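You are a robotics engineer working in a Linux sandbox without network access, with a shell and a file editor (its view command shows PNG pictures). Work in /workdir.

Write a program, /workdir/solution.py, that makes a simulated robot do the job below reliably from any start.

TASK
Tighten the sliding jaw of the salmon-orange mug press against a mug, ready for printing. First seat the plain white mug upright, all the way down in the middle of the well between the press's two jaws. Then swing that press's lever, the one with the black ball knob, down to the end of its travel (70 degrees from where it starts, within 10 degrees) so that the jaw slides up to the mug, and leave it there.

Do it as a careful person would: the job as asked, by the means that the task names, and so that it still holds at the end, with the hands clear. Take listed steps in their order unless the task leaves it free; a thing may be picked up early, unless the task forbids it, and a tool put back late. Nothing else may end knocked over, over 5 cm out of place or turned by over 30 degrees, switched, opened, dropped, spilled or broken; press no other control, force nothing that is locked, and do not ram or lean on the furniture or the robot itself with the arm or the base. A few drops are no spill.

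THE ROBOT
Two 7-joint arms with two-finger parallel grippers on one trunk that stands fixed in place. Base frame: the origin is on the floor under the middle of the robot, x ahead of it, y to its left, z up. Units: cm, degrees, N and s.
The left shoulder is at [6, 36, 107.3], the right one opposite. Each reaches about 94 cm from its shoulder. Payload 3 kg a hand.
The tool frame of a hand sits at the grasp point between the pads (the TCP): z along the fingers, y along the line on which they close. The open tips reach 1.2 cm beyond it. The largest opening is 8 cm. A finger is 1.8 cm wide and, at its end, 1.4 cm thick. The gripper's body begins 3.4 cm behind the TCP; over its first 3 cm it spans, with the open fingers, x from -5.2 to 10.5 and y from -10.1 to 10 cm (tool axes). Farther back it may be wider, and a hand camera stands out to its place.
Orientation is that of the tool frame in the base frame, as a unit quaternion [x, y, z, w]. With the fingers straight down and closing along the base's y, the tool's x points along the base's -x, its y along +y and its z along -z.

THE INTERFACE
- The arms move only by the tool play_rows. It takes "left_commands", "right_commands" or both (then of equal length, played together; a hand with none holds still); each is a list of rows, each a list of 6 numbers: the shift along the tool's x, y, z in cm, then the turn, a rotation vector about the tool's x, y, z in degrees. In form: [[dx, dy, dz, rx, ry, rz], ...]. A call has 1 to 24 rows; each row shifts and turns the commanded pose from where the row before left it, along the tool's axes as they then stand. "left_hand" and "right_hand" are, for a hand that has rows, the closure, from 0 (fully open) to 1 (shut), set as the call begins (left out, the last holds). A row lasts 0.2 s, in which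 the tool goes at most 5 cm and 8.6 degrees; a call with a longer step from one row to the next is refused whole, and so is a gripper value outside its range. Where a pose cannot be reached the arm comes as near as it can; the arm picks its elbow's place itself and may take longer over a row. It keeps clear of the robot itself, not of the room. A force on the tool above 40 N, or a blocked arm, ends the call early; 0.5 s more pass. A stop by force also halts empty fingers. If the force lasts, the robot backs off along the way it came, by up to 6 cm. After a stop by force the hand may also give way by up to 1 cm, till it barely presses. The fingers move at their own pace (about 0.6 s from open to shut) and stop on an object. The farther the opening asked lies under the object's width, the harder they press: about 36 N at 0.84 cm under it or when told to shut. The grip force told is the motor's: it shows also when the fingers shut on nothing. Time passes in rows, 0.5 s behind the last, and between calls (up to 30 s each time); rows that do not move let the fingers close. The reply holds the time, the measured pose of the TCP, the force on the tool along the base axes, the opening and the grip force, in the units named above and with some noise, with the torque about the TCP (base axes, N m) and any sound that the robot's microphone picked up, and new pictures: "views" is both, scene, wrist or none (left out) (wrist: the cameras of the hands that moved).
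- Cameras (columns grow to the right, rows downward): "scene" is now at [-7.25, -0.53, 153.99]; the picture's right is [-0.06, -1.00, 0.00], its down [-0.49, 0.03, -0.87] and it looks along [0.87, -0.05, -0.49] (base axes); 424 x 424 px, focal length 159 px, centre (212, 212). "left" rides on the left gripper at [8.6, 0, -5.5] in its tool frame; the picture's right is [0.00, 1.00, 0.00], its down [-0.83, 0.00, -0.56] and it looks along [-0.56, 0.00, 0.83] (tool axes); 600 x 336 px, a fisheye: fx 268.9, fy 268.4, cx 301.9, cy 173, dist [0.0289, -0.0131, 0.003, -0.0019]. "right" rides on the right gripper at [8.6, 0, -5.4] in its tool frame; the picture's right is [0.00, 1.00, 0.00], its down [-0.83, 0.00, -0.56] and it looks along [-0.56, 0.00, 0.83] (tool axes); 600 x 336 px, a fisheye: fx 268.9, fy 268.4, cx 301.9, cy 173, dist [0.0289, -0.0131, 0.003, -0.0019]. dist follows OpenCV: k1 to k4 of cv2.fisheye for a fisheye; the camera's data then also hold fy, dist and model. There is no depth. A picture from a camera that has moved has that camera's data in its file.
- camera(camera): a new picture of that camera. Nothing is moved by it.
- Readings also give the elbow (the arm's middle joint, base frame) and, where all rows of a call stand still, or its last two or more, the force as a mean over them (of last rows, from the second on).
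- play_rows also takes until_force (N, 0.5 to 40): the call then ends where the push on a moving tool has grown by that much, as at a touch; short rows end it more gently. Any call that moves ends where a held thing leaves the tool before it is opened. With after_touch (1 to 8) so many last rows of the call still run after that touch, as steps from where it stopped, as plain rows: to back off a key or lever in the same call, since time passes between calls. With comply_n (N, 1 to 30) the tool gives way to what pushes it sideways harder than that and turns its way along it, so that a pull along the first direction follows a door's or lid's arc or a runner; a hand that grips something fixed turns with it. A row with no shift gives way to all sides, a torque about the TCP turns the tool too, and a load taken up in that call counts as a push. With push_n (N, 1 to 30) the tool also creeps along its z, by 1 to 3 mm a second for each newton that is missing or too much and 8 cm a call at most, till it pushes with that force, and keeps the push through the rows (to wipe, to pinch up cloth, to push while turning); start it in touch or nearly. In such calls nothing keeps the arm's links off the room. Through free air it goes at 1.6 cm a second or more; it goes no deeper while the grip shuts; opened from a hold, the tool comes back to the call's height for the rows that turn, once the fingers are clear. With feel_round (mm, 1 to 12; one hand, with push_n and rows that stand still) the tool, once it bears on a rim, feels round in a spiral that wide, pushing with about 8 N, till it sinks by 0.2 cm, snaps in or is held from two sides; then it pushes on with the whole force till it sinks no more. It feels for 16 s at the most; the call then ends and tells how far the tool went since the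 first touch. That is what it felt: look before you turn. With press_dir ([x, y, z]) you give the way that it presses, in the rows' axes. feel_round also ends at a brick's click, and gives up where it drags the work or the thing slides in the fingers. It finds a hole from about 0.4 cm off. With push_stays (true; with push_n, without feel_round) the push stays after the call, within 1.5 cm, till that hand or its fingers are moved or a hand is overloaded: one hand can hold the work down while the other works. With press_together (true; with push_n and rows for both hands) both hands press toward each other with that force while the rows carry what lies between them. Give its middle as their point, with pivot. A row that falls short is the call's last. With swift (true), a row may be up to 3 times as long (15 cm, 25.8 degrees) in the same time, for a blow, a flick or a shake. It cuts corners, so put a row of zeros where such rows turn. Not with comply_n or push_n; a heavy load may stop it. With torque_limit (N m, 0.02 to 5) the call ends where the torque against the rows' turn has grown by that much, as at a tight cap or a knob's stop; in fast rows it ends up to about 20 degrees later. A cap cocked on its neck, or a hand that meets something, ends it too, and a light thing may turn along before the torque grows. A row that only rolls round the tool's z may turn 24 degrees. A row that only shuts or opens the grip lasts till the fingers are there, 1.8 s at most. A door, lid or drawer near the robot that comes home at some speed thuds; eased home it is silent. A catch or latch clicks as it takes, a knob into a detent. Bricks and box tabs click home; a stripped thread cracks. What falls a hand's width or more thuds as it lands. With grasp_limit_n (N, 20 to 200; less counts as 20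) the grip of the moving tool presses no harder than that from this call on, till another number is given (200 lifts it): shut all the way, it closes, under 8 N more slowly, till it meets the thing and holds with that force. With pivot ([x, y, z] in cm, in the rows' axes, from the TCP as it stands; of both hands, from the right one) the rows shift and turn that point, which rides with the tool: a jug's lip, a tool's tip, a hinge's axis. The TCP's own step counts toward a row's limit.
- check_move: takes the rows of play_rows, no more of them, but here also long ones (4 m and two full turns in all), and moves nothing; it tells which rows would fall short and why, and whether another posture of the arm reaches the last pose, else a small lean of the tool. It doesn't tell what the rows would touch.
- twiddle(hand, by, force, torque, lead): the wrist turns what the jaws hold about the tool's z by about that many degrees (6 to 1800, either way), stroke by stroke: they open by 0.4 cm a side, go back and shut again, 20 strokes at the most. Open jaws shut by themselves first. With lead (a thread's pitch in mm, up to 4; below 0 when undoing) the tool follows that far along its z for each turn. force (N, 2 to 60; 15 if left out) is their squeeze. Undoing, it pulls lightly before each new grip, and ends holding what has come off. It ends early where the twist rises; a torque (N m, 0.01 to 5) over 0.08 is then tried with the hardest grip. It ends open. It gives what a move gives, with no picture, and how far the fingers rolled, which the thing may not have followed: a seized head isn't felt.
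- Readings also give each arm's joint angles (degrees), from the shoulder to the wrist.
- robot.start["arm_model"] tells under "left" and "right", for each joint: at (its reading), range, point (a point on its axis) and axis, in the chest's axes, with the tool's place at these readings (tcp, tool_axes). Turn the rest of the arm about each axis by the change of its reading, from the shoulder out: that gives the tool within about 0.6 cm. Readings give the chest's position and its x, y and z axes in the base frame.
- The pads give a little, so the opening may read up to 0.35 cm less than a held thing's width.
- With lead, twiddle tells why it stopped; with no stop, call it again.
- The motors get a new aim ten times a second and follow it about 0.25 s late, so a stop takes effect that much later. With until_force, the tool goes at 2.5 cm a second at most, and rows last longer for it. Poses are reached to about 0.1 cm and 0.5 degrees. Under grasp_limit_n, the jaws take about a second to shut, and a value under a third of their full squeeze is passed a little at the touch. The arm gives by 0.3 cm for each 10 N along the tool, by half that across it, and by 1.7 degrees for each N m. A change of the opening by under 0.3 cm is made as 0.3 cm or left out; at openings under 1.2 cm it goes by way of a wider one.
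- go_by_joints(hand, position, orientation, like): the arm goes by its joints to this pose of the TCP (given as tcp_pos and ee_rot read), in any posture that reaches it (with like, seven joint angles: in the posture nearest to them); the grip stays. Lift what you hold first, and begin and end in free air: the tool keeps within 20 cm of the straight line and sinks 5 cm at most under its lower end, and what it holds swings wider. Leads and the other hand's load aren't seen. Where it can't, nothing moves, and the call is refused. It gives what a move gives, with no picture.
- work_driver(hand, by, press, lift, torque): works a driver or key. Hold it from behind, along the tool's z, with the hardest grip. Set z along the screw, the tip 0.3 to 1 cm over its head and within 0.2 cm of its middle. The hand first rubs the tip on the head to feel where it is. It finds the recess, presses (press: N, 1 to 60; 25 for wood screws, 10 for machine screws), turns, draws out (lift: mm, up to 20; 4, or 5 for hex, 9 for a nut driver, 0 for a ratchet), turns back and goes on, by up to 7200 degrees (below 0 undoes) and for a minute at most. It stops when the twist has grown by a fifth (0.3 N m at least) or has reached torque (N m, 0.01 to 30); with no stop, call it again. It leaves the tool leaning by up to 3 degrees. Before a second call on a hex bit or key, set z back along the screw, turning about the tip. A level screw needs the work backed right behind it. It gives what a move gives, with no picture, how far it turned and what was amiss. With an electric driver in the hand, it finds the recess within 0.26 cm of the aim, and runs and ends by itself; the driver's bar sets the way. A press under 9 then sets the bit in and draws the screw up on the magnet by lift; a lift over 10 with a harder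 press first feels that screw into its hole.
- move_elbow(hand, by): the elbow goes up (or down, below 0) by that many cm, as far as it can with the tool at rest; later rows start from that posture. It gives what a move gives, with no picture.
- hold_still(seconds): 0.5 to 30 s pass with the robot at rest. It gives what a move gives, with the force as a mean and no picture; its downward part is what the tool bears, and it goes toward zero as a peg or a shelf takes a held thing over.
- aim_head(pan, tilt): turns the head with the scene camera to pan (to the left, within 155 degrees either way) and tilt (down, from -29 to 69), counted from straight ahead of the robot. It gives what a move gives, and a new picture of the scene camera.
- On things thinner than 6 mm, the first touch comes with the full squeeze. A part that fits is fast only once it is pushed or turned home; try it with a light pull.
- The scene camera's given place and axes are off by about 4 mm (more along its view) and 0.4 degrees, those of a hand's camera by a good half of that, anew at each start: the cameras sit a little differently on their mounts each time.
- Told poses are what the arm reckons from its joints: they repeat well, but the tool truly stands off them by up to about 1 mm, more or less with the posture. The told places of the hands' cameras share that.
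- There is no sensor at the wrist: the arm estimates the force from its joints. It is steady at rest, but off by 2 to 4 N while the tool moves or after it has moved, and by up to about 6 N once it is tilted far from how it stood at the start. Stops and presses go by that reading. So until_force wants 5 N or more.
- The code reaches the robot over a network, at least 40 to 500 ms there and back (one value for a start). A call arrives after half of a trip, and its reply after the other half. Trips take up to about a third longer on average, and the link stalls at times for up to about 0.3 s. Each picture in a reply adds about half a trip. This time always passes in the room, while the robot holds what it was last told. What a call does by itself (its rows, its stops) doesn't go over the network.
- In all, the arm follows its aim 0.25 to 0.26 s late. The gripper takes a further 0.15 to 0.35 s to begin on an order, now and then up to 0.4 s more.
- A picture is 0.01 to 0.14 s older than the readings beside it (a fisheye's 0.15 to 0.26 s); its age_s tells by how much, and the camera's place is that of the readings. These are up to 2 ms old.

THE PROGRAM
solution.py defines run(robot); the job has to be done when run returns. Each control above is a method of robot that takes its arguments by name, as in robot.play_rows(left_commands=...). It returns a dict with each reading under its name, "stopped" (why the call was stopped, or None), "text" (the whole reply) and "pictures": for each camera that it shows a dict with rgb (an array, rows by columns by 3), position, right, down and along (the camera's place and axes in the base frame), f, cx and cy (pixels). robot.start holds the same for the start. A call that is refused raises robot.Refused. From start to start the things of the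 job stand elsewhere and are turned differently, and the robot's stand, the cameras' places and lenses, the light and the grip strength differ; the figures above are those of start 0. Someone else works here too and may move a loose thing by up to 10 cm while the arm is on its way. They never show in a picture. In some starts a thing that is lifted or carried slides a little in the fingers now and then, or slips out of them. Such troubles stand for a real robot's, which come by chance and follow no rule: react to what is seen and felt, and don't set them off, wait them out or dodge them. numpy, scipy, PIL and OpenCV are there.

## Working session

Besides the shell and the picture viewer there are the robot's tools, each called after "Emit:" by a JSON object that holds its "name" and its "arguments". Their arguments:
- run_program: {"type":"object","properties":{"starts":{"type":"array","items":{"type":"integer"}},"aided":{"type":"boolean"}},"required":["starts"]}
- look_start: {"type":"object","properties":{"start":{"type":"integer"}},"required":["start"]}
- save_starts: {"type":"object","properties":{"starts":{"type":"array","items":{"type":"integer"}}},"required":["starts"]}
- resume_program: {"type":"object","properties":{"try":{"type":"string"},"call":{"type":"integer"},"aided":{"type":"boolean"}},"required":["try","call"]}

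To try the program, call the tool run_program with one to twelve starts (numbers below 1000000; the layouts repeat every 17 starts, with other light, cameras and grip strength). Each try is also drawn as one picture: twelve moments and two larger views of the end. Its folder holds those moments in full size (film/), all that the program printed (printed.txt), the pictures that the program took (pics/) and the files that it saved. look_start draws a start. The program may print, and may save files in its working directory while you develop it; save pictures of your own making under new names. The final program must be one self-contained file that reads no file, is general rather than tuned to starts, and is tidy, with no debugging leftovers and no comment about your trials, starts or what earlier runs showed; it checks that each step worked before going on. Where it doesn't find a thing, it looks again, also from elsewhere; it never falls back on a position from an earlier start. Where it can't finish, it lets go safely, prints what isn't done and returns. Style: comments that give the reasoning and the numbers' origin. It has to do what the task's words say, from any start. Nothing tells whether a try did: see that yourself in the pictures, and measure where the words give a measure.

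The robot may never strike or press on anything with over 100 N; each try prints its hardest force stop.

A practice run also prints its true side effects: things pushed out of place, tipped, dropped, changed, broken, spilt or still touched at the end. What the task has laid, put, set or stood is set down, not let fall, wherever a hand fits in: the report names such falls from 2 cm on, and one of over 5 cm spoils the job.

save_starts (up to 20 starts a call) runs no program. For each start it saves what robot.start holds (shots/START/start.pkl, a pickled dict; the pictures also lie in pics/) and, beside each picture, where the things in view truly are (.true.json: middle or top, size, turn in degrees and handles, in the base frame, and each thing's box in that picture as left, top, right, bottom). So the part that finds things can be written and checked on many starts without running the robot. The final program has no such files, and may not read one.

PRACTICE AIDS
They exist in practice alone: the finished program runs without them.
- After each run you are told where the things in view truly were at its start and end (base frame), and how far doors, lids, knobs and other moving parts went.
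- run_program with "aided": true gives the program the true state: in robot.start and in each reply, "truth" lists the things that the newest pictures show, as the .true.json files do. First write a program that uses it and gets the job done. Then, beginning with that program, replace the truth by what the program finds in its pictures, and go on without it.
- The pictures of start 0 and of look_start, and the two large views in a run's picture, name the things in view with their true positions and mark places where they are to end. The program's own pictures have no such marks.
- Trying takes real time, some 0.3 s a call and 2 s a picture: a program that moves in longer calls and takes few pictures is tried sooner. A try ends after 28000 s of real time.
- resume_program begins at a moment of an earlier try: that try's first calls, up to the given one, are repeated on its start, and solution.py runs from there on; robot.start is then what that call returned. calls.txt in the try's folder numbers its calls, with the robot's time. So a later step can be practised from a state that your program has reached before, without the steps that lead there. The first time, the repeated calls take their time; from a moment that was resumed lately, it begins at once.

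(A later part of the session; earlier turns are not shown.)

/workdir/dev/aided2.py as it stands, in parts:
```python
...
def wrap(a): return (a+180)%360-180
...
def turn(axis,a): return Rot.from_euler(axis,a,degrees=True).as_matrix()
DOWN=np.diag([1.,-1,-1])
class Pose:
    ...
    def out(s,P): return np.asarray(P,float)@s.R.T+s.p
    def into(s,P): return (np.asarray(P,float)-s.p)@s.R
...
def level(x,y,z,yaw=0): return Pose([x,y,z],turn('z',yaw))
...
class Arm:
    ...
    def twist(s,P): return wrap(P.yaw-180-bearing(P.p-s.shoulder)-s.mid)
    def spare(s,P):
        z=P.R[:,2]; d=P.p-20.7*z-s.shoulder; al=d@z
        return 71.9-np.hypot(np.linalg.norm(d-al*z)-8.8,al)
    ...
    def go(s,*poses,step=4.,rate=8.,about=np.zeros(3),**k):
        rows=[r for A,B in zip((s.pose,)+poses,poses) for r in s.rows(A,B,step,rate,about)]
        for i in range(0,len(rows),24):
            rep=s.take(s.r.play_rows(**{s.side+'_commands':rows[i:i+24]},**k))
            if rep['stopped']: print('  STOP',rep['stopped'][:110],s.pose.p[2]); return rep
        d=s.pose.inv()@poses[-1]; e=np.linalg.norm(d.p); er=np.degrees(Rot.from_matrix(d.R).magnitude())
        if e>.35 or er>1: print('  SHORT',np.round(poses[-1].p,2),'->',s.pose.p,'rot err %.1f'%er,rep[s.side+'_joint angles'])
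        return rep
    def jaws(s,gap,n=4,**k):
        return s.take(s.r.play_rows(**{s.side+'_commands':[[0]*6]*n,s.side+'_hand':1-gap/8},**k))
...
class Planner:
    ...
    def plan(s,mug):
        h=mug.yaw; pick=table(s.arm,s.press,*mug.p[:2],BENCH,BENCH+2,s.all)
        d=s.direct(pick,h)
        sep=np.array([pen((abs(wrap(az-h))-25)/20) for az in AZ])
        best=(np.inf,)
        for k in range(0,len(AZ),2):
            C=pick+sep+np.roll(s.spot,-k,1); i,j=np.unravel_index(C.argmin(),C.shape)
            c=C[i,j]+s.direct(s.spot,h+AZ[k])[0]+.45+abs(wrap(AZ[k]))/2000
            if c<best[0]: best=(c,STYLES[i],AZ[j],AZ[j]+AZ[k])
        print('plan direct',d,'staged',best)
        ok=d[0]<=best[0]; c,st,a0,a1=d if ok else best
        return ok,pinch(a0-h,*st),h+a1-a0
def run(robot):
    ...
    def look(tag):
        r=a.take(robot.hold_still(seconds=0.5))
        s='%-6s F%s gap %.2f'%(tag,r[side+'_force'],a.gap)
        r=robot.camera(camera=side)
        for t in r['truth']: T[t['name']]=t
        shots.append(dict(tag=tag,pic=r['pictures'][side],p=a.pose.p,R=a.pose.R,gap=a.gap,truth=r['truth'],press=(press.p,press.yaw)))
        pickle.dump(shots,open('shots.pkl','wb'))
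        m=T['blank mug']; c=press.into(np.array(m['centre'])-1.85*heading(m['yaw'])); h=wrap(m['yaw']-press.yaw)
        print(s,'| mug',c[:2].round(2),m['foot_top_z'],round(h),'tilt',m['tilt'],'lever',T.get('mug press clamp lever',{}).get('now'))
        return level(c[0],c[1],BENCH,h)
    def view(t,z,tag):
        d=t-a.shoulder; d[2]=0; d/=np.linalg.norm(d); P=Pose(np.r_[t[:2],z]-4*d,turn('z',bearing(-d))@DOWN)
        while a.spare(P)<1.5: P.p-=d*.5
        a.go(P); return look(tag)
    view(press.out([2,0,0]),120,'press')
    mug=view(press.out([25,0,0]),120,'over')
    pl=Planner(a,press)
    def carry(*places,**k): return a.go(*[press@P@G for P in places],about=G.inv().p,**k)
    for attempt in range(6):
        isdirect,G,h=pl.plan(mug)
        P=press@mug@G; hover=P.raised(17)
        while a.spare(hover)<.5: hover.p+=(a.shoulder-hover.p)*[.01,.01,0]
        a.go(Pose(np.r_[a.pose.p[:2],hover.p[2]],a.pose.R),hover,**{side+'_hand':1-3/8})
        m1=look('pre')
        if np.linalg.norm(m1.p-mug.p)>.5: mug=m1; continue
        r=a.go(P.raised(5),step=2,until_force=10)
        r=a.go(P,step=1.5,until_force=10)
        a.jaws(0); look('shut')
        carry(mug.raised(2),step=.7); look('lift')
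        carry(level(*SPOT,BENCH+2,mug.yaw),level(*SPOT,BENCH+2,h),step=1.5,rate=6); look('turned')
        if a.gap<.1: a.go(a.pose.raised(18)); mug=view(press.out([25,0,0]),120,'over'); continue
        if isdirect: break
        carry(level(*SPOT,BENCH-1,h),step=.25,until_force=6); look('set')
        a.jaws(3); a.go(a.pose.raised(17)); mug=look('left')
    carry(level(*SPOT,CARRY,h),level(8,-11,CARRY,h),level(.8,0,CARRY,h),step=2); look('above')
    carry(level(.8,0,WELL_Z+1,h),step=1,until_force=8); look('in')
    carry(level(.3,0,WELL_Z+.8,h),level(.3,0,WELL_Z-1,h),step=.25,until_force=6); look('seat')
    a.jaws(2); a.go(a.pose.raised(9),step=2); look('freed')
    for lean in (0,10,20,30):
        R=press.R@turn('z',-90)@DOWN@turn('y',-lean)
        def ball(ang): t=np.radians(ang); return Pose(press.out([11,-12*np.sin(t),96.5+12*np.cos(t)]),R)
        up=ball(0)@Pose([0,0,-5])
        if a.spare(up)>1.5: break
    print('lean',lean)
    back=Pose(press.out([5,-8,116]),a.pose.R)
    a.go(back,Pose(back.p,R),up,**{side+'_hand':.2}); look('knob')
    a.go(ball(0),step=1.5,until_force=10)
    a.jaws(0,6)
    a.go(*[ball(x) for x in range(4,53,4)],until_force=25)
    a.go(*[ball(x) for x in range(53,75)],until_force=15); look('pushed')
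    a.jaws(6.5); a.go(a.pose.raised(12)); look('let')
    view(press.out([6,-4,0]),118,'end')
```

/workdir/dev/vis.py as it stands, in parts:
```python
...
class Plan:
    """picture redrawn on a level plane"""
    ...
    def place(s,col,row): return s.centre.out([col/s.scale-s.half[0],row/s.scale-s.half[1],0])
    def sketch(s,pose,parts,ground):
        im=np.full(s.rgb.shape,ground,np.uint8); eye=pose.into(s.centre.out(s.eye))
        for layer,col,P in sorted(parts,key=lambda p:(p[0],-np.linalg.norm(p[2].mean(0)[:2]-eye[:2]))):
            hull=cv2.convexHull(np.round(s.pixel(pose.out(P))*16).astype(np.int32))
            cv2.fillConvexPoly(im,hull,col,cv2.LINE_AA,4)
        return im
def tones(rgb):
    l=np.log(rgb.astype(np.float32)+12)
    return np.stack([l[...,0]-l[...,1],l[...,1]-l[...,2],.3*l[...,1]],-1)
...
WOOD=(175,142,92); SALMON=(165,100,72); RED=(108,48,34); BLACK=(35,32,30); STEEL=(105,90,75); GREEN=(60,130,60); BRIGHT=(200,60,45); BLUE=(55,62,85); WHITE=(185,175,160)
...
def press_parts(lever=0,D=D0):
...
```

View /workdir/pics/a.png

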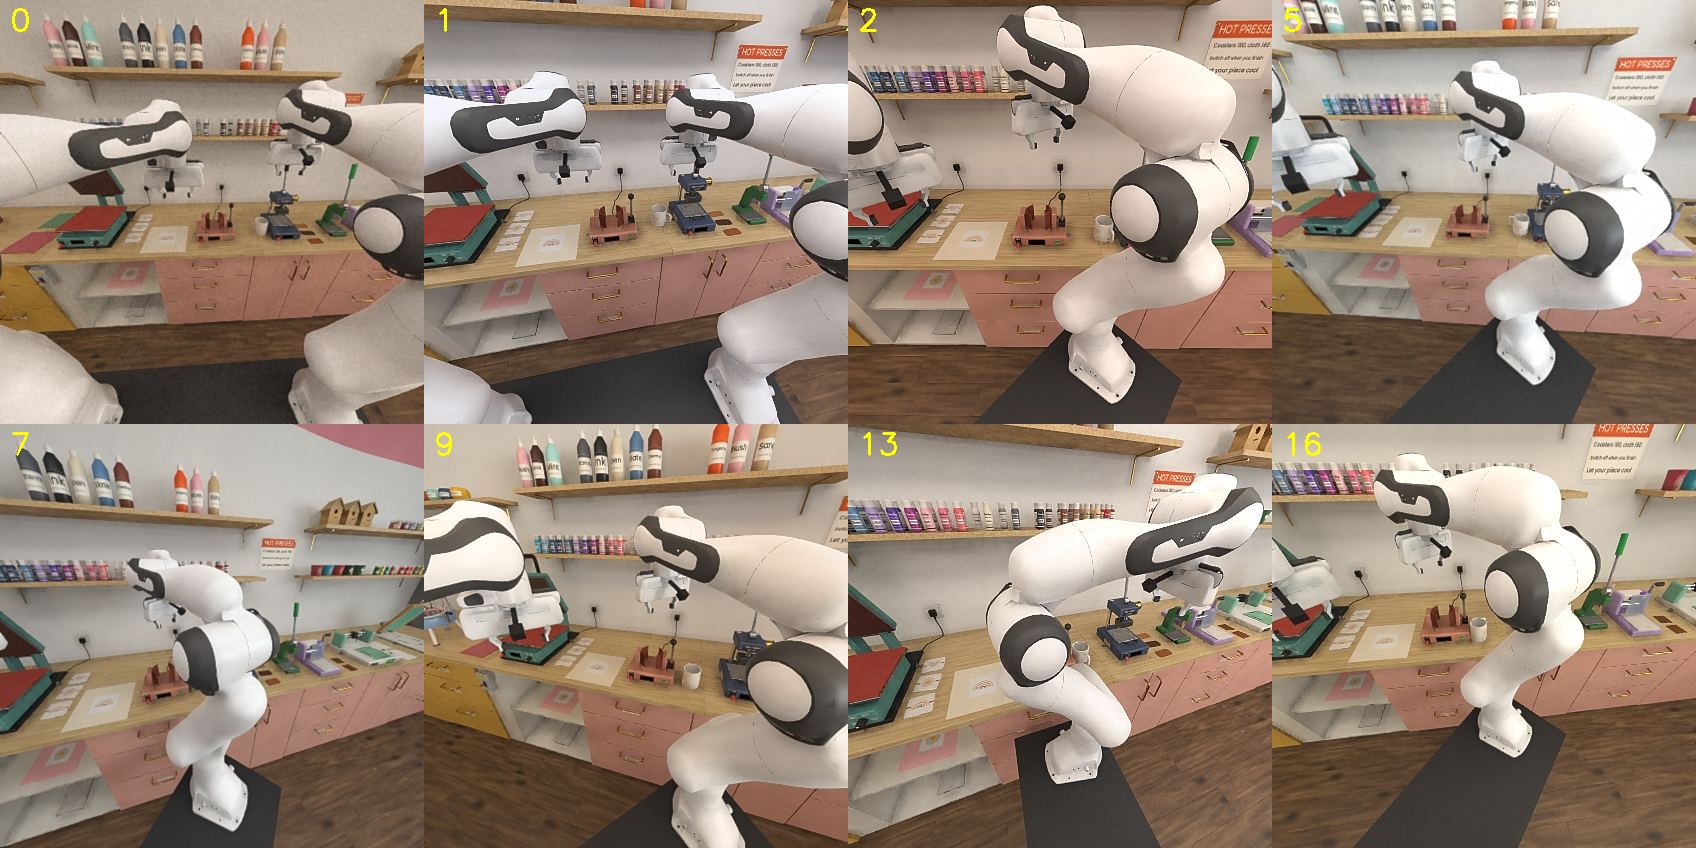

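```bash
cd /workdir; cat >> dev/vis.py <<'E'
def peaks(score,radius,count):
    score=score.copy()
    for _ in range(count):
        _,top,_,at=cv2.minMaxLoc(score)
        yield top,at
        cv2.circle(score,at,int(radius),-9.,-1)
def coarse(rgb,scale):
    t=tones(rgb); return cv2.GaussianBlur(t,(0,0),.5*scale)-cv2.GaussianBlur(t,(0,0),2.5*scale)
def spot_press(pic):
    wide=Plan(pic,level(0,0,WELL_Z),(125,125),1); t=tones(wide.rgb)
    red=cv2.GaussianBlur(t[...,0]*wide.seen,(0,0),4)-cv2.GaussianBlur(t[...,0]*wide.seen,(0,0),15)
    parts=press_parts(); found=[]
    for _,at in peaks(red*wide.seen,10,10):
        c=wide.place(*at)
        plan=Plan(pic,Pose(c),(30,30),2); seen=coarse(plan.rgb,2)*plan.seen[...,None]
        best=(-1,)
        for yaw in range(0,360,10):
            t=coarse(plan.sketch(level(c[0],c[1],0,yaw),parts,WOOD),2)[20:-20,20:-20]
            _,top,_,(i,j)=cv2.minMaxLoc(cv2.matchTemplate(seen,t,cv2.TM_CCOEFF_NORMED))
            best=max(best,(top,c[0]+(i-20)/2,c[1]+(j-20)/2,yaw))
        found.append(best)
    return sorted(found,reverse=True)
E
cat > t7.py <<'E'
from dev.vis import *
import pickle,json,time,sys
for k in range(34):
    s=pickle.load(open(f'shots/{k}/start.pkl','rb')); T={}
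    for cam in('scene','left','right'):
        for t in json.load(open(f'shots/{k}/pics/000_{cam}.true.json'))['things']: T[t['name']]=t
    w=T.get('mug press well',{'top':[1,73,94],'yaw':0}); P=level(*w['top'][:2],0,w['yaw']); o=[]
    t0=time.time()
    for cam in('scene','left','right'):
        f=spot_press(s['pictures'][cam])
        good=[x for x in f if np.hypot(*P.into([x[1],x[2],0])[:2])<5 and abs(wrap(x[3]-P.yaw))<20]
        bad=[x for x in f if np.hypot(*P.into([x[1],x[2],0])[:2])>=10]
        o.append('%s %s bad %.2f'%(cam,'%.2f (%4.1f %4.1f %3d)'%(good[0][0],*P.into([good[0][1],good[0][2],0])[:2],wrap(good[0][3]-P.yaw)) if good else '-'*20,bad[0][0]))
    print('%2d'%k,' | '.join(o),'%.1f'%(time.time()-t0))
E
python t7.py
```

```text
 0 scene 0.62 ( 0.0  2.0   0) bad 0.29 | left 0.46 ( 0.5  0.5   0) bad 0.25 | right 0.67 (-0.0 -1.0   0) bad 0.29 4.3
 1 scene 0.64 ( 0.0  0.5   0) bad 0.40 | left 0.62 ( 0.5 -0.5   0) bad 0.23 | right 0.69 ( 0.0  0.0   0) bad 0.20 4.4
 2 scene 0.63 (-0.3 -0.1   5) bad 0.27 | left 0.67 ( 0.1 -0.5  -5) bad 0.20 | right 0.55 (-0.3 -0.1   5) bad 0.22 4.4
 3 scene 0.63 (-0.5  0.5   0) bad 0.27 | left 0.45 (-0.0 -0.5   0) bad 0.25 | right 0.57 (-0.5 -0.5   0) bad 0.25 4.5
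 4 scene 0.65 (-1.0  1.0   0) bad 0.24 | left 0.66 ( 0.5 -0.0   0) bad 0.25 | right 0.54 (-0.0 -0.5   0) bad 0.23 4.9
 5 scene 0.67 (-0.6  1.6   5) bad 0.32 | left 0.66 ( 0.5 -0.2  -5) bad 0.16 | right 0.61 ( 0.1  0.1   5) bad 0.15 4.7
 6 scene 0.64 (-1.0  2.0   0) bad 0.27 | left 0.68 (-0.5 -0.5   0) bad 0.23 | right 0.66 (-0.5 -0.5   0) bad 0.28 4.6
 7 scene 0.57 (-1.1  1.9   5) bad 0.32 | left 0.60 ( 0.7  0.1  -5) bad 0.21 | right 0.54 (-0.7  0.1   5) bad 0.15 4.7
 8 scene 0.66 (-0.7  0.3   5) bad 0.25 | left 0.60 (-0.4 -0.1  -5) bad 0.21 | right 0.56 (-0.7  0.3   5) bad 0.22 4.8
 9 scene 0.63 (-0.9  0.5   5) bad 0.31 | left 0.66 ( 1.2  0.5  -5) bad 0.22 | right 0.56 (-0.6  0.1   5) bad 0.18 4.8
10 scene 0.64 (-0.3  1.3  -5) bad 0.25 | left 0.61 ( 0.1 -0.5  -5) bad 0.19 | right 0.65 (-0.6  0.2   5) bad 0.18 4.7
11 scene 0.63 ( 0.4  0.5  -5) bad 0.25 | left 0.58 ( 0.4 -0.2  -5) bad 0.17 | right 0.64 (-0.7  0.1   5) bad 0.23 4.4
12 scene 0.63 (-0.5  0.5   0) bad 0.33 | left 0.64 ( 0.0  0.0   0) bad 0.27 | right 0.38 ( 0.5 -0.5   0) bad 0.19 3.9
13 scene -------------------- bad 0.28 | left -------------------- bad 0.36 | right -------------------- bad 0.39 4.4
14 scene 0.67 ( 0.1  1.6  -5) bad 0.24 | left 0.63 ( 0.5  0.5  -5) bad 0.17 | right 0.65 (-0.6  0.1   5) bad 0.24 4.4
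15 scene 0.63 (-0.5  1.0   0) bad 0.29 | left 0.58 (-0.5  0.0   0) bad 0.25 | right 0.65 ( 0.5 -0.0   0) bad 0.20 4.6
16 scene 0.64 (-1.3  2.3   5) bad 0.22 | left 0.63 (-0.3 -0.8  -5) bad 0.22 | right 0.53 ( 0.8  0.2  -5) bad 0.13 4.6
17 scene 0.65 (-0.5 -0.5   0) bad 0.28 | left 0.63 ( 0.5 -0.5   0) bad 0.25 | right 0.68 (-0.5  0.0   0) bad 0.23 4.8
18 scene 0.63 (-0.5  1.0   0) bad 0.29 | left 0.64 ( 0.5 -0.0   0) bad 0.23 | right 0.62 (-0.5  0.0   0) bad 0.32 4.7
19 scene 0.66 (-0.6  0.2   5) bad 0.28 | left 0.59 (-0.6 -0.5  -5) bad 0.17 | right 0.54 (-0.3 -0.1   5) bad 0.14 4.8
20 scene 0.64 (-0.5  0.5   0) bad 0.30 | left 0.66 ( 1.0 -0.0   0) bad 0.24 | right 0.65 (-0.5  0.5   0) bad 0.31 4.8
21 scene 0.66 (-0.5  0.5   0) bad 0.29 | left 0.64 ( 0.5 -0.0   0) bad 0.23 | right 0.68 (-0.0 -0.5   0) bad 0.29 4.6
22 scene 0.66 (-0.6  0.8   5) bad 0.31 | left 0.69 ( 0.5 -0.2  -5) bad 0.16 | right 0.59 (-0.6  0.1   5) bad 0.16 4.3
23 scene 0.67 ( 0.0  0.5   0) bad 0.28 | left 0.63 ( 0.5 -0.0   0) bad 0.23 | right 0.66 ( 0.0  0.5   0) bad 0.21 4.4
24 scene 0.64 ( 0.0  0.8   5) bad 0.31 | left 0.61 ( 0.4 -0.2  -5) bad 0.21 | right 0.54 ( 0.4 -0.2  -5) bad 0.22 4.7
25 scene 0.64 (-1.1  0.6   5) bad 0.33 | left 0.43 (-0.4 -0.1   5) bad 0.21 | right 0.67 (-0.7 -0.4   5) bad 0.28 4.2
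26 scene 0.63 (-0.6 -0.6   5) bad 0.26 | left 0.67 ( 0.5 -0.2  -5) bad 0.15 | right 0.58 (-0.6  0.1   5) bad 0.16 3.8
27 scene 0.63 ( 0.1  0.9  -5) bad 0.19 | left 0.60 ( 0.4  0.6  -5) bad 0.19 | right 0.64 (-0.3 -0.1   5) bad 0.21 3.8
28 scene 0.63 ( 0.4 -0.2  -5) bad 0.29 | left 0.56 (-0.4 -0.2  -5) bad 0.19 | right 0.64 (-0.4 -0.9   5) bad 0.25 4.2
29 scene 0.65 (-0.5  1.0   0) bad 0.31 | left 0.61 ( 0.5 -0.0   0) bad 0.26 | right 0.63 ( 0.0  0.0   0) bad 0.30 4.5
30 scene -------------------- bad 0.27 | left -------------------- bad 0.39 | right -------------------- bad 0.36 4.4
31 scene 0.66 ( 0.1  1.6  -5) bad 0.26 | left 0.65 (-0.6 -0.6   5) bad 0.23 | right 0.64 (-0.2 -0.9   5) bad 0.26 4.6
32 scene 0.65 (-0.5  1.0   0) bad 0.23 | left 0.57 (-0.5 -0.5   0) bad 0.25 | right 0.68 (-0.5  0.0   0) bad 0.29 4.0
33 scene 0.65 (-0.6  0.9   5) bad 0.32 | left 0.56 ( 0.4 -0.1  -5) bad 0.20 | right 0.57 (-0.3 -0.1   5) bad 0.14 4.1
```

```bash
cd /workdir; python - <<'E'
s=open('dev/aided2.py').read()
s=s.replace("""    view(press.out([2,0,0]),120,'press')
""","""    def view2(t,z,yaw,tag):
        P=Pose(np.r_[t[:2],z],turn('z',yaw)@DOWN); d=(P.p-a.shoulder)*[1,1,0]; d/=np.linalg.norm(d)
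        while a.spare(P)<1.5: P.p-=d*.5
        return P
    for off in sorted(range(-90,90,10),key=abs):
        V=[view2(press.out([1,0,0]),120,press.yaw+off+k,'') for k in(90,-90)]
        if all(abs(a.twist(P))<a.half-10 for P in V): break
    V.sort(key=lambda P:abs(a.twist(P)-a.twist(a.pose)))
    print('half',a.half,'off',off)
    for P,tag in zip(V,('v1','v2')): a.go(P); look(tag)
""")
s=s.replace("        print(s,'| mug'","        if tag in('pre','lift','turned','above','seat','end'): print(s,'| mug'")
s=s.replace("        print('plan direct',d,'staged',best)\n","")
s=s.replace("a.go(P,step=1.5,until_force=10)\n        a.jaws(0); look('shut')","a.go(P,step=1.5,until_force=10)\n        look('down'); a.jaws(0)")
s=s.replace("; look('in')","").replace("; look('knob')","").replace("; look('pushed')","").replace("; look('set')","").replace("    print('lean',lean)\n","")
s=s.replace("if rep['stopped']: print('  STOP',rep['stopped'][:110],s.pose.p[2]); return rep","if rep['stopped']:\n                if 'as was asked' not in rep['stopped']: print('  STOP',rep['stopped'][:110],s.pose.p[2])\n                return rep")
open('solution.py','w').write(s); open('dev/aided3.py','w').write(s)
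E
```

```text
(no output)
```

Emit:
{"name": "run_program", "arguments": {"starts": [18,19,22,23,24,26,27,28], "aided": true}}

```text
start 18: the program ran to its end; ended at 93 s after 48 calls; force stops 0; side effects: none; picture: runs/012_start18/film.png
truly, at the start (base frame, cm): blank mug middle [70.7, -29.5, 92.7], turned -133.0 degrees; mug press well top [68.0, -1.0, 94.0], turned -90.0 degrees; mug press clamp lever middle [68.0, -12.0, 106.2], turned to 0.0 degrees (shut 0.0, open 70.0); foil press lever middle [78.7, -47.0, 128.9], turned to -0.0 degrees (shut 0.0, open 80.0); mug press power switch middle [58.0, 7.0, 90.5], turned to -25.0 degrees (shut -25.0, open 25.0); mug press jaw middle [68.0, -7.7, 98.3], slid to 0.0 (shut -0.1, open 2.3); foil press ram middle [73.0, -47.0, 102.9], slid to -0.0 (shut -0.1, open 5.1); foil press power switch middle [57.5, -41.0, 90.3], turned to -25.0 degrees (shut -25.0, open 25.0)
truly, at the end (base frame, cm): blank mug middle [69.9, -0.9, 98.8], turned -2.0 degrees; mug press well top [68.0, -1.0, 94.0], turned -90.0 degrees; mug press clamp lever middle [59.5, -12.0, 101.2], turned to 61.1 degrees (shut 0.0, open 70.0); mug press jaw middle [68.0, -5.9, 98.3], slid to 1.79 (shut -0.1, open 2.3); mug press start button middle [59.1, -10.0, 91.0], slid to -0.0 (shut 0.0, open 0.4); mug press power switch middle [58.0, 7.0, 90.5], turned to -25.0 degrees (shut -25.0, open 25.0); foil press power switch middle [57.5, -41.0, 90.3], turned to -25.0 degrees (shut -25.0, open 25.0); foil press ram middle [73.0, -47.0, 102.9], slid to -0.0 (shut -0.1, open 5.1); foil press lever middle [78.7, -47.0, 128.9], turned to -0.0 degrees (shut 0.0, open 80.0)
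truly, parts that move: mug press clamp lever turns from 0 (shut) to 70 (open) degrees: 0 at the start, 0 to 61.3 on the way, 61.1 at the end; foil press lever turns from 0 (shut) to 80 (open) degrees: -0 at the start, -0 to -0 on the way, -0 at the end; mug press power switch turns from -25 (shut) to 25 (open) degrees: -25 at the start, -25 to -25 on the way, -25 at the end; mug press jaw slides from -1 (shut) to 23 (open) mm: 0 at the start, 0 to 18 on the way, 17.9 at the end; foil press ram slides from -1 (shut) to 51 (open) mm: -0 at the start, -0 to -0 on the way, -0 at the end; foil press power switch turns from -25 (shut) to 25 (open) degrees: -25 at the start, -25 to -25 on the way, -25 at the end; mug press start button slides from 0 (shut) to 4 (open) mm: -0 at the start, -0 to -0 on the way, -0 at the end; foil press table slides from 0 (shut) to 100 (open) mm: 0 at the start, 0 to 0 on the way, 0 at the end
half 164.0 off 0
pre    F[-1.0, -0.3, 1.0] gap 3.04 | mug [27.15  3.96] [88.0, 97.5] -43 tilt 0 lever 0.0
lift   F[-1.1, -1.1, -2.5] gap 0.55 | mug [26.89  4.01] [89.8, 99.4] -45 tilt 0 lever 0.0
turned F[-2.0, -0.6, -1.7] gap 0.55 | mug [ 24.9  -10.05] [89.8, 99.5] 90 tilt 1 lever 0.0
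above  F[-1.5, -1.1, -3.0] gap 0.55 | mug [ 0.8  -0.15] [103.3, 113.0] 90 tilt 1 lever 0.0
seat   F[-0.7, -0.7, -1.0] gap 0.55 | mug [ 0.2  -0.05] [94.0, 103.5] 90 tilt 0 lever 0.0
  SHORT [ 57.09 -12.09 113.88] -> [ 57.13 -11.8  113.68] rot err 0.6 [-8.9, 1.2, 34.4, 107.5, -0.3, 71.7, 25.3]
end    F[-1.7, -1.8, 1.2] gap 6.45 | mug [-0.16  0.05] [94.0, 103.5] 88 tilt 0 lever 61.1

start 19: the program ran to its end; ended at 88 s after 48 calls; force stops 1, the hardest at 49 N; side effects: none; picture: runs/012_start19/film.png
truly, at the start (base frame, cm): blank mug middle [27.0, -72.0, 92.7], turned 159.0 degrees; mug press well top [50.9, -52.3, 94.0], turned -135.0 degrees; mug press clamp lever middle [43.1, -60.1, 106.2], turned to 0.0 degrees (shut 0.0, open 70.0); mug press jaw middle [46.2, -57.1, 98.3], slid to 0.0 (shut -0.1, open 2.3); mug press start button middle [38.2, -52.4, 91.0], slid to -0.0 (shut 0.0, open 0.4); mug press power switch middle [49.5, -39.6, 90.5], turned to -25.0 degrees (shut -25.0, open 25.0); paint bottle middle [74.8, -72.0, 150.0], turned -152.0 degrees; paint bottle middle [59.2, -88.2, 150.0], turned -122.0 degrees
truly, at the end (base frame, cm): blank mug middle [52.3, -24.0, 3.2], turned 10.0 degrees; mug press well top [50.9, -52.3, 94.0], turned -135.0 degrees; mug press clamp lever middle [36.7, -53.7, 99.8], turned to 70.0 degrees (shut 0.0, open 70.0); mug press jaw middle [47.6, -55.6, 98.3], slid to 2.05 (shut -0.1, open 2.3); mug press start button middle [38.2, -52.4, 91.0], slid to -0.0 (shut 0.0, open 0.4); mug press power switch middle [49.5, -39.6, 90.5], turned to -25.0 degrees (shut -25.0, open 25.0); foil press power switch middle [15.2, -73.2, 90.3], turned to -25.0 degrees (shut -25.0, open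 25.0); foil press ram middle [21.9, -88.4, 102.9], slid to -0.0 (shut -0.1, open 5.1)
truly, parts that move: mug press clamp lever turns from 0 (shut) to 70 (open) degrees: 0 at the start, 0 to 70 on the way, 70 at the end; mug press jaw slides from -1 (shut) to 23 (open) mm: 0 at the start, 0 to 20.5 on the way, 20.5 at the end; mug press start button slides from 0 (shut) to 4 (open) mm: -0 at the start, -0 to -0 on the way, -0 at the end; mug press power switch turns from -25 (shut) to 25 (open) degrees: -25 at the start, -25 to -25 on the way, -25 at the end; foil press ram slides from -1 (shut) to 51 (open) mm: -0 at the start, -0 to -0 on the way, -0 at the end; foil press power switch turns from -25 (shut) to 25 (open) degrees: -25 at the start, -25 to -25 on the way, -25 at the end; foil press table slides from 0 (shut) to 100 (open) mm: 0 at the start, 0 to 0 on the way, 0 at the end; foil press lever turns from 0 (shut) to 80 (open) degrees: -0 at the start, -0 to -0 on the way, -0 at the end
half 164.0 off 0
pre    F[-0.4, 0.9, 1.9] gap 2.97 | mug [30.08 -1.28] [88.0, 97.5] -66 tilt 0 lever 0.0
lift   F[-0.1, -0.3, -5.0] gap 0.56 | mug [30.01 -1.21] [89.8, 99.5] -66 tilt 1 lever 0.0
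turned F[-1.0, 0.6, -4.5] gap 0.40 | mug [ 25.12 -10.18] [89.0, 98.7] 97 tilt 1 lever 0.0
  STOP stopped in row 21 (right hand): the force on the tool passed its limit at 49 N (the readings are from after th 112.01
above  F[1.2, 1.1, -4.2] gap 0.43 | mug [ 4.96 -5.87] [103.0, 113.3] 97 tilt 4 lever 0.8
seat   F[1.5, -0.7, 0.9] gap 0.43 | mug [ 4.47 -5.09] [102.3, 112.3] 97 tilt 4 lever 0.7
  SHORT [ 34.97 -51.92  99.81] -> [ 34.9  -51.9  100.21] rot err 0.4 [-41.0, -35.1, 12.9, 162.1, 9.1, 52.9, 9.1]
  SHORT [ 34.9  -51.9  112.21] -> [ 35.05 -51.87 111.6 ] rot err 0.3 [-40.7, -41.8, 10.0, 149.3, 6.9, 72.8, 9.7]
end    F[-1.0, -0.5, 0.0] gap 6.47 | mug [-19.49 -20.08] [-3.4, 9.7] 145 tilt 90 lever 70.0

start 22: the program ran to its end; ended at 143 s after 66 calls; force stops 0; side effects: none; picture: runs/012_start22/film.png
truly, at the start (base frame, cm): blank mug middle [37.9, -73.7, 92.7], turned 16.0 degrees; mug press well top [58.0, -52.3, 94.0], turned -135.0 degrees; mug press clamp lever middle [50.2, -60.1, 106.2], turned to 0.0 degrees (shut 0.0, open 70.0); mug press jaw middle [53.3, -57.1, 98.3], slid to 0.0 (shut -0.1, open 2.3); mug press start button middle [45.3, -52.4, 91.0], slid to -0.0 (shut 0.0, open 0.4)
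truly, at the end (base frame, cm): blank mug middle [59.4, -53.5, 98.8], turned -46.0 degrees; mug press well top [58.0, -52.3, 94.0], turned -135.0 degrees; mug press clamp lever middle [44.2, -54.1, 101.2], turned to 61.2 degrees (shut 0.0, open 70.0); mug press jaw middle [54.5, -55.8, 98.3], slid to 1.79 (shut -0.1, open 2.3); mug press start button middle [45.3, -52.4, 91.0], slid to -0.0 (shut 0.0, open 0.4); mug press power switch middle [56.5, -39.6, 90.5], turned to -25.0 degrees (shut -25.0, open 25.0); foil press power switch middle [22.3, -73.2, 90.3], turned to -25.0 degrees (shut -25.0, open 25.0); foil press ram middle [29.0, -88.4, 102.9], slid to -0.0 (shut -0.1, open 5.1)
truly, parts that move: mug press clamp lever turns from 0 (shut) to 70 (open) degrees: 0 at the start, 0 to 61.3 on the way, 61.2 at the end; mug press jaw slides from -1 (shut) to 23 (open) mm: 0 at the start, 0 to 18 on the way, 17.9 at the end; mug press start button slides from 0 (shut) to 4 (open) mm: -0 at the start, -0 to -0 on the way, -0 at the end; mug press power switch turns from -25 (shut) to 25 (open) degrees: -25 at the start, -25 to -25 on the way, -25 at the end; foil press lever turns from 0 (shut) to 80 (open) degrees: -0 at the start, -0 to -0 on the way, -0 at the end; foil press ram slides from -1 (shut) to 51 (open) mm: -0 at the start, -0 to -0 on the way, -0 at the end; foil press power switch turns from -25 (shut) to 25 (open) degrees: -25 at the start, -25 to -25 on the way, -25 at the end; foil press table slides from 0 (shut) to 100 (open) mm: 0 at the start, 0 to 0 on the way, 0 at the end
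half 164.0 off 0
pre    F[1.1, 0.7, -2.1] gap 2.98 | mug [30.96  0.02] [88.0, 97.5] 151 tilt 0 lever 0.0
lift   F[1.9, -0.9, -4.9] gap 0.45 | mug [30.98 -0.09] [89.9, 99.5] 152 tilt 1 lever 0.0
turned F[-0.5, -0.7, -3.8] gap 0.45 | mug [25.04 -9.99] [90.0, 99.6] 152 tilt 0 lever 0.0
pre    F[1.3, 2.9, -1.0] gap 2.94 | mug [ 25.11 -10.06] [88.0, 97.5] 152 tilt 0 lever 0.0
lift   F[0.7, -0.1, -4.9] gap 0.54 | mug [ 25.31 -10.02] [89.8, 99.5] 151 tilt 1 lever 0.0
turned F[1.0, -0.5, -3.9] gap 0.54 | mug [24.99 -9.98] [90.0, 99.6] 91 tilt 0 lever 0.0
above  F[0.2, -0.7, -4.5] gap 0.54 | mug [ 0.88 -0.01] [103.2, 112.8] 91 tilt 0 lever 0.0
seat   F[-0.3, -0.9, -2.9] gap 0.54 | mug [ 0.46 -0.01] [94.0, 103.5] 91 tilt 0 lever 0.0
  SHORT [ 42.5  -52.4  113.93] -> [ 42.73 -52.57 113.65] rot err 0.5 [-22.3, -27.7, -1.7, 136.6, -1.0, 71.5, 21.6]
end    F[1.9, 0.9, -1.0] gap 6.46 | mug [-0.17 -0.01] [94.0, 103.5] 89 tilt 0 lever 61.2

start 23: the program ran to its end; ended at 108 s after 48 calls; force stops 0; side effects: none; picture: runs/012_start23/film.png
truly, at the start (base frame, cm): blank mug middle [61.9, -30.1, 92.7], turned -125.0 degrees; mug press well top [68.0, -1.0, 94.0], turned -90.0 degrees; mug press clamp lever middle [68.0, -12.0, 106.2], turned to 0.0 degrees (shut 0.0, open 70.0); foil press lever middle [78.7, -47.0, 128.9], turned to -0.0 degrees (shut 0.0, open 80.0); foil press ram middle [73.0, -47.0, 102.9], slid to -0.0 (shut -0.1, open 5.1); foil press power switch middle [57.5, -41.0, 90.3], turned to -25.0 degrees (shut -25.0, open 25.0); foil press table middle [71.9, -47.0, 94.2], slid to 0.0 (shut 0.0, open 10.0); mug press jaw middle [68.0, -7.7, 98.3], slid to 0.0 (shut -0.1, open 2.3)
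truly, at the end (base frame, cm): blank mug middle [69.9, -0.9, 98.8], turned -4.0 degrees; mug press well top [68.0, -1.0, 94.0], turned -90.0 degrees; mug press clamp lever middle [59.5, -12.0, 101.2], turned to 61.1 degrees (shut 0.0, open 70.0); mug press jaw middle [68.0, -5.9, 98.3], slid to 1.79 (shut -0.1, open 2.3); mug press start button middle [59.1, -10.0, 91.0], slid to -0.0 (shut 0.0, open 0.4); mug press power switch middle [58.0, 7.0, 90.5], turned to -25.0 degrees (shut -25.0, open 25.0); foil press power switch middle [57.5, -41.0, 90.3], turned to -25.0 degrees (shut -25.0, open 25.0); foil press ram middle [73.0, -47.0, 102.9], slid to -0.0 (shut -0.1, open 5.1); foil press lever middle [78.7, -47.0, 128.9], turned to -0.0 degrees (shut 0.0, open 80.0)
truly, parts that move: mug press clamp lever turns from 0 (shut) to 70 (open) degrees: 0 at the start, 0 to 61.3 on the way, 61.1 at the end; foil press lever turns from 0 (shut) to 80 (open) degrees: -0 at the start, -0 to -0 on the way, -0 at the end; foil press ram slides from -1 (shut) to 51 (open) mm: -0 at the start, -0 to -0 on the way, -0 at the end; foil press power switch turns from -25 (shut) to 25 (open) degrees: -25 at the start, -25 to -25 on the way, -25 at the end; foil press table slides from 0 (shut) to 100 (open) mm: 0 at the start, 0 to 0 on the way, 0 at the end; mug press jaw slides from -1 (shut) to 23 (open) mm: 0 at the start, 0 to 18 on the way, 17.9 at the end; mug press start button slides from 0 (shut) to 4 (open) mm: -0 at the start, -0 to -0 on the way, -0 at the end; mug press power switch turns from -25 (shut) to 25 (open) degrees: -25 at the start, -25 to -25 on the way, -25 at the end
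half 164.0 off 0
pre    F[-1.9, -0.7, 0.3] gap 3.01 | mug [27.58 -5.04] [88.0, 97.5] -35 tilt 0 lever 0.0
lift   F[-0.8, -2.0, -4.1] gap 0.57 | mug [27.5  -5.01] [89.9, 99.6] -36 tilt 1 lever 0.0
turned F[-0.8, -0.4, -3.2] gap 0.57 | mug [ 24.94 -10.05] [89.9, 99.5] 88 tilt 0 lever 0.0
above  F[-1.4, -0.8, -3.5] gap 0.57 | mug [ 0.87 -0.15] [103.3, 113.0] 89 tilt 1 lever 0.0
seat   F[-1.2, -0.5, -3.0] gap 0.57 | mug [ 0.37 -0.15] [94.0, 103.5] 89 tilt 0 lever 0.0
end    F[-1.0, -1.0, 0.8] gap 6.47 | mug [-0.23  0.05] [94.0, 103.5] 86 tilt 0 lever 61.1

start 24: the program ran to its end; ended at 90 s after 48 calls; force stops 0; side effects: none; picture: runs/012_start24/film.png
truly, at the start (base frame, cm): blank mug middle [31.8, -68.1, 92.7], turned -56.0 degrees; mug press well top [47.4, -55.9, 94.0], turned -135.0 degrees; mug press clamp lever middle [39.6, -63.6, 106.2], turned to 0.0 degrees (shut 0.0, open 70.0); mug press jaw middle [42.7, -60.6, 98.3], slid to 0.0 (shut -0.1, open 2.3)
truly, at the end (base frame, cm): blank mug middle [48.8, -57.1, 98.8], turned -48.0 degrees; mug press well top [47.4, -55.9, 94.0], turned -135.0 degrees; mug press clamp lever middle [33.6, -57.7, 101.2], turned to 61.1 degrees (shut 0.0, open 70.0); mug press jaw middle [43.9, -59.3, 98.3], slid to 1.79 (shut -0.1, open 2.3); mug press start button middle [34.7, -55.9, 91.0], slid to -0.0 (shut 0.0, open 0.4); mug press power switch middle [45.9, -43.1, 90.5], turned to -25.0 degrees (shut -25.0, open 25.0); foil press power switch middle [11.6, -76.7, 90.3], turned to -25.0 degrees (shut -25.0, open 25.0); foil press ram middle [18.4, -91.9, 102.9], slid to -0.0 (shut -0.1, open 5.1)
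truly, parts that move: mug press clamp lever turns from 0 (shut) to 70 (open) degrees: 0 at the start, 0 to 61.3 on the way, 61.1 at the end; mug press jaw slides from -1 (shut) to 23 (open) mm: 0 at the start, 0 to 17.9 on the way, 17.9 at the end; mug press start button slides from 0 (shut) to 4 (open) mm: -0 at the start, -0 to -0 on the way, -0 at the end; mug press power switch turns from -25 (shut) to 25 (open) degrees: -25 at the start, -25 to -25 on the way, -25 at the end; foil press lever turns from 0 (shut) to 80 (open) degrees: -0 at the start, -0 to -0 on the way, -0 at the end; foil press ram slides from -1 (shut) to 51 (open) mm: -0 at the start, -0 to -0 on the way, -0 at the end; foil press power switch turns from -25 (shut) to 25 (open) degrees: -25 at the start, -25 to -25 on the way, -25 at the end; foil press table slides from 0 (shut) to 100 (open) mm: 0 at the start, 0 to 0 on the way, 0 at the end
half 164.0 off 0
pre    F[0.3, 1.9, -0.9] gap 3.04 | mug [19.3  -4.22] [88.0, 97.5] 79 tilt 0 lever 0.0
lift   F[0.8, 2.6, -3.9] gap 0.49 | mug [19.41 -4.21] [89.9, 99.5] 78 tilt 0 lever 0.0
turned F[0.4, 2.8, -3.0] gap 0.49 | mug [ 25.01 -10.12] [89.9, 99.5] 87 tilt 0 lever 0.0
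above  F[1.2, 1.2, -3.5] gap 0.49 | mug [ 0.93 -0.15] [103.3, 112.9] 88 tilt 0 lever 0.0
seat   F[-0.4, 0.9, -2.2] gap 0.49 | mug [ 0.36 -0.01] [94.0, 103.5] 88 tilt 0 lever 0.0
  SHORT [ 31.84 -56.01 113.91] -> [ 32.   -56.29 113.59] rot err 0.2 [-25.5, -42.8, -10.0, 147.0, -6.8, 75.5, 13.7]
end    F[0.5, -0.1, -0.5] gap 6.47 | mug [-0.24 -0.01] [94.0, 103.5] 87 tilt 0 lever 61.1

start 26: the program ran to its end; ended at 96 s after 47 calls; force stops 0; side effects: none; picture: runs/012_start26/film.png
truly, at the start (base frame, cm): blank mug middle [42.0, -66.1, 92.7], turned -30.0 degrees; mug press well top [58.0, -52.3, 94.0], turned -135.0 degrees; mug press clamp lever middle [50.2, -60.1, 106.2], turned to 0.0 degrees (shut 0.0, open 70.0); mug press jaw middle [53.3, -57.1, 98.3], slid to 0.0 (shut -0.1, open 2.3); mug press start button middle [45.3, -52.4, 91.0], slid to -0.0 (shut 0.0, open 0.4)
truly, at the end (base frame, cm): blank mug middle [59.4, -53.6, 98.7], turned -47.0 degrees; mug press well top [58.0, -52.3, 94.0], turned -135.0 degrees; mug press clamp lever middle [44.2, -54.1, 101.2], turned to 61.0 degrees (shut 0.0, open 70.0); mug press jaw middle [54.5, -55.8, 98.3], slid to 1.79 (shut -0.1, open 2.3); mug press start button middle [45.3, -52.4, 91.0], slid to -0.0 (shut 0.0, open 0.4); mug press power switch middle [56.5, -39.6, 90.5], turned to -25.0 degrees (shut -25.0, open 25.0); foil press power switch middle [22.3, -73.2, 90.3], turned to -25.0 degrees (shut -25.0, open 25.0); foil press ram middle [29.0, -88.4, 102.9], slid to -0.0 (shut -0.1, open 5.1)
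truly, parts that move: mug press clamp lever turns from 0 (shut) to 70 (open) degrees: 0 at the start, 0 to 61.3 on the way, 61 at the end; mug press jaw slides from -1 (shut) to 23 (open) mm: 0 at the start, 0 to 17.9 on the way, 17.9 at the end; mug press start button slides from 0 (shut) to 4 (open) mm: -0 at the start, -0 to -0 on the way, -0 at the end; mug press power switch turns from -25 (shut) to 25 (open) degrees: -25 at the start, -25 to -25 on the way, -25 at the end; foil press lever turns from 0 (shut) to 80 (open) degrees: -0 at the start, -0 to -0 on the way, -0 at the end; foil press ram slides from -1 (shut) to 51 (open) mm: -0 at the start, -0 to -0 on the way, -0 at the end; foil press power switch turns from -25 (shut) to 25 (open) degrees: -25 at the start, -25 to -25 on the way, -25 at the end; foil press table slides from 0 (shut) to 100 (open) mm: 0 at the start, 0 to 0 on the way, 0 at the end
half 164.0 off 0
pre    F[1.7, -1.4, -0.2] gap 3.04 | mug [21.55 -3.34] [88.0, 97.5] 105 tilt 0 lever 0.0
lift   F[-0.3, 0.0, -6.4] gap 0.56 | mug [21.62 -3.41] [90.0, 99.6] 105 tilt 0 lever 0.0
turned F[0.9, -1.4, -2.9] gap 0.56 | mug [ 25.03 -10.05] [89.9, 99.5] 90 tilt 0 lever 0.0
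above  F[-0.7, 0.1, -4.6] gap 0.56 | mug [ 0.85 -0.01] [103.5, 113.0] 90 tilt 0 lever 0.0
seat   F[0.3, 0.4, -1.8] gap 0.56 | mug [ 0.35 -0.08] [94.0, 103.5] 90 tilt 0 lever 0.0
end    F[-0.7, 0.2, -0.9] gap 6.47 | mug [-0.14  0.06] [94.0, 103.5] 88 tilt 0 lever 61.0

start 27: the program ran to its end; ended at 86 s after 47 calls; force stops 0; side effects: none; picture: runs/012_start27/film.png
truly, at the start (base frame, cm): blank mug middle [67.2, 35.4, 92.7], turned 88.0 degrees; mug press well top [52.3, 50.9, 94.0], turned -45.0 degrees; mug press clamp lever middle [60.1, 43.1, 106.2], turned to 0.0 degrees (shut 0.0, open 70.0); mug press jaw middle [57.1, 46.2, 98.3], slid to 0.0 (shut -0.1, open 2.3); mug press power switch middle [39.6, 49.5, 90.5], turned to -25.0 degrees (shut -25.0, open 25.0); mug press start button middle [52.4, 38.2, 91.0], slid to -0.0 (shut 0.0, open 0.4); paint bottle middle [72.0, 74.9, 150.0], turned -62.0 degrees; bandana middle [29.0, 70.0, 88.0], its own corners [[10.6, 70.0, 88.0], [29.0, 51.6, 88.0], [47.4, 70.0, 88.0], [29.0, 88.4, 88.0]], 100% lying open
truly, at the end (base frame, cm): blank mug middle [53.6, 52.3, 98.8], turned 42.0 degrees; mug press well top [52.3, 50.9, 94.0], turned -45.0 degrees; mug press clamp lever middle [54.1, 37.2, 101.2], turned to 61.0 degrees (shut 0.0, open 70.0); mug press jaw middle [55.8, 47.5, 98.3], slid to 1.79 (shut -0.1, open 2.3); mug press start button middle [52.4, 38.2, 91.0], slid to -0.0 (shut 0.0, open 0.4); mug press power switch middle [39.6, 49.5, 90.5], turned to -25.0 degrees (shut -25.0, open 25.0)
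truly, parts that move: mug press clamp lever turns from 0 (shut) to 70 (open) degrees: 0 at the start, 0 to 61.3 on the way, 61 at the end; mug press jaw slides from -1 (shut) to 23 (open) mm: 0 at the start, 0 to 17.9 on the way, 17.9 at the end; mug press power switch turns from -25 (shut) to 25 (open) degrees: -25 at the start, -25 to -25 on the way, -25 at the end; mug press start button slides from 0 (shut) to 4 (open) mm: -0 at the start, -0 to -0 on the way, -0 at the end; foil press lever turns from 0 (shut) to 80 (open) degrees: -0 at the start, -0 to -0 on the way, -0 at the end; foil press ram slides from -1 (shut) to 51 (open) mm: -0 at the start, -0 to -0 on the way, -0 at the end; foil press power switch turns from -25 (shut) to 25 (open) degrees: -25 at the start, -25 to -25 on the way, -25 at the end; foil press table slides from 0 (shut) to 100 (open) mm: 0 at the start, 0 to 0 on the way, 0 at the end
half 164.0 off 0
pre    F[-0.1, -0.4, -0.6] gap 3.00 | mug [22.76 -1.78] [88.0, 97.5] 133 tilt 0 lever 0.0
lift   F[-1.3, 0.1, -4.7] gap 0.59 | mug [22.83 -1.85] [89.7, 99.4] 133 tilt 1 lever 0.0
turned F[0.6, -2.4, -4.0] gap 0.59 | mug [ 24.93 -10.12] [90.0, 99.5] 89 tilt 0 lever 0.0
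above  F[-1.4, -1.9, -2.6] gap 0.59 | mug [ 0.78 -0.01] [103.1, 112.7] 88 tilt 0 lever 0.0
seat   F[-0.3, -0.5, -2.2] gap 0.59 | mug [ 0.25 -0.01] [94.0, 103.5] 89 tilt 0 lever 0.0
  SHORT [ 52.32  35.36 114.02] -> [ 52.5   35.62 113.8 ] rot err 0.5 [-13.7, -16.7, 12.7, 126.1, 4.1, 71.1, 42.2]
end    F[0.5, -0.6, -0.9] gap 6.47 | mug [-0.17  0.06] [94.0, 103.5] 87 tilt 0 lever 61.0

start 28: the program ran to its end; ended at 94 s after 47 calls; force stops 0; side effects: none; picture: runs/012_start28/film.png
truly, at the start (base frame, cm): blank mug middle [69.0, 31.5, 92.7], turned 39.0 degrees; mug press well top [55.9, 47.4, 94.0], turned -45.0 degrees; mug press clamp lever middle [63.6, 39.6, 106.2], turned to 0.0 degrees (shut 0.0, open 70.0)
truly, at the end (base frame, cm): blank mug middle [57.2, 48.7, 98.8], turned 38.0 degrees; mug press well top [55.9, 47.4, 94.0], turned -45.0 degrees; mug press clamp lever middle [57.6, 33.6, 101.1], turned to 61.5 degrees (shut 0.0, open 70.0); mug press jaw middle [59.3, 43.9, 98.3], slid to 1.8 (shut -0.1, open 2.3); mug press start button middle [55.9, 34.7, 91.0], slid to -0.0 (shut 0.0, open 0.4); mug press power switch middle [43.1, 45.9, 90.5], turned to -25.0 degrees (shut -25.0, open 25.0)
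truly, parts that move: mug press clamp lever turns from 0 (shut) to 70 (open) degrees: 0 at the start, 0 to 61.6 on the way, 61.5 at the end; mug press jaw slides from -1 (shut) to 23 (open) mm: 0 at the start, 0 to 18 on the way, 18 at the end; mug press start button slides from 0 (shut) to 4 (open) mm: -0 at the start, -0 to -0 on the way, -0 at the end; mug press power switch turns from -25 (shut) to 25 (open) degrees: -25 at the start, -25 to -25 on the way, -25 at the end; foil press lever turns from 0 (shut) to 80 (open) degrees: -0 at the start, -0 to -0 on the way, -0 at the end; foil press ram slides from -1 (shut) to 51 (open) mm: -0 at the start, -0 to -0 on the way, -0 at the end; foil press power switch turns from -25 (shut) to 25 (open) degrees: -25 at the start, -25 to -25 on the way, -25 at the end; foil press table slides from 0 (shut) to 100 (open) mm: 0 at the start, 0 to 0 on the way, 0 at the end
half 164.0 off 0
pre    F[-1.4, 0.5, 0.6] gap 3.01 | mug [20.31 -3.82] [88.0, 97.5] 84 tilt 0 lever 0.0
lift   F[-0.7, 2.4, -3.7] gap 0.53 | mug [20.35 -4.03] [89.8, 99.5] 83 tilt 1 lever 0.0
turned F[-1.1, 2.1, -2.7] gap 0.53 | mug [ 24.97 -10.19] [89.9, 99.5] 88 tilt 0 lever 0.0
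above  F[-2.0, 2.3, -3.3] gap 0.46 | mug [ 0.9  -0.22] [103.4, 112.9] 85 tilt 0 lever 0.0
seat   F[-2.2, 1.8, -2.0] gap 0.46 | mug [ 0.33 -0.22] [94.0, 103.5] 85 tilt 0 lever 0.0
end    F[-0.6, 1.6, -0.6] gap 6.46 | mug [-0.23  0.  ] [94.0, 103.5] 83 tilt 0 lever 61.5
```

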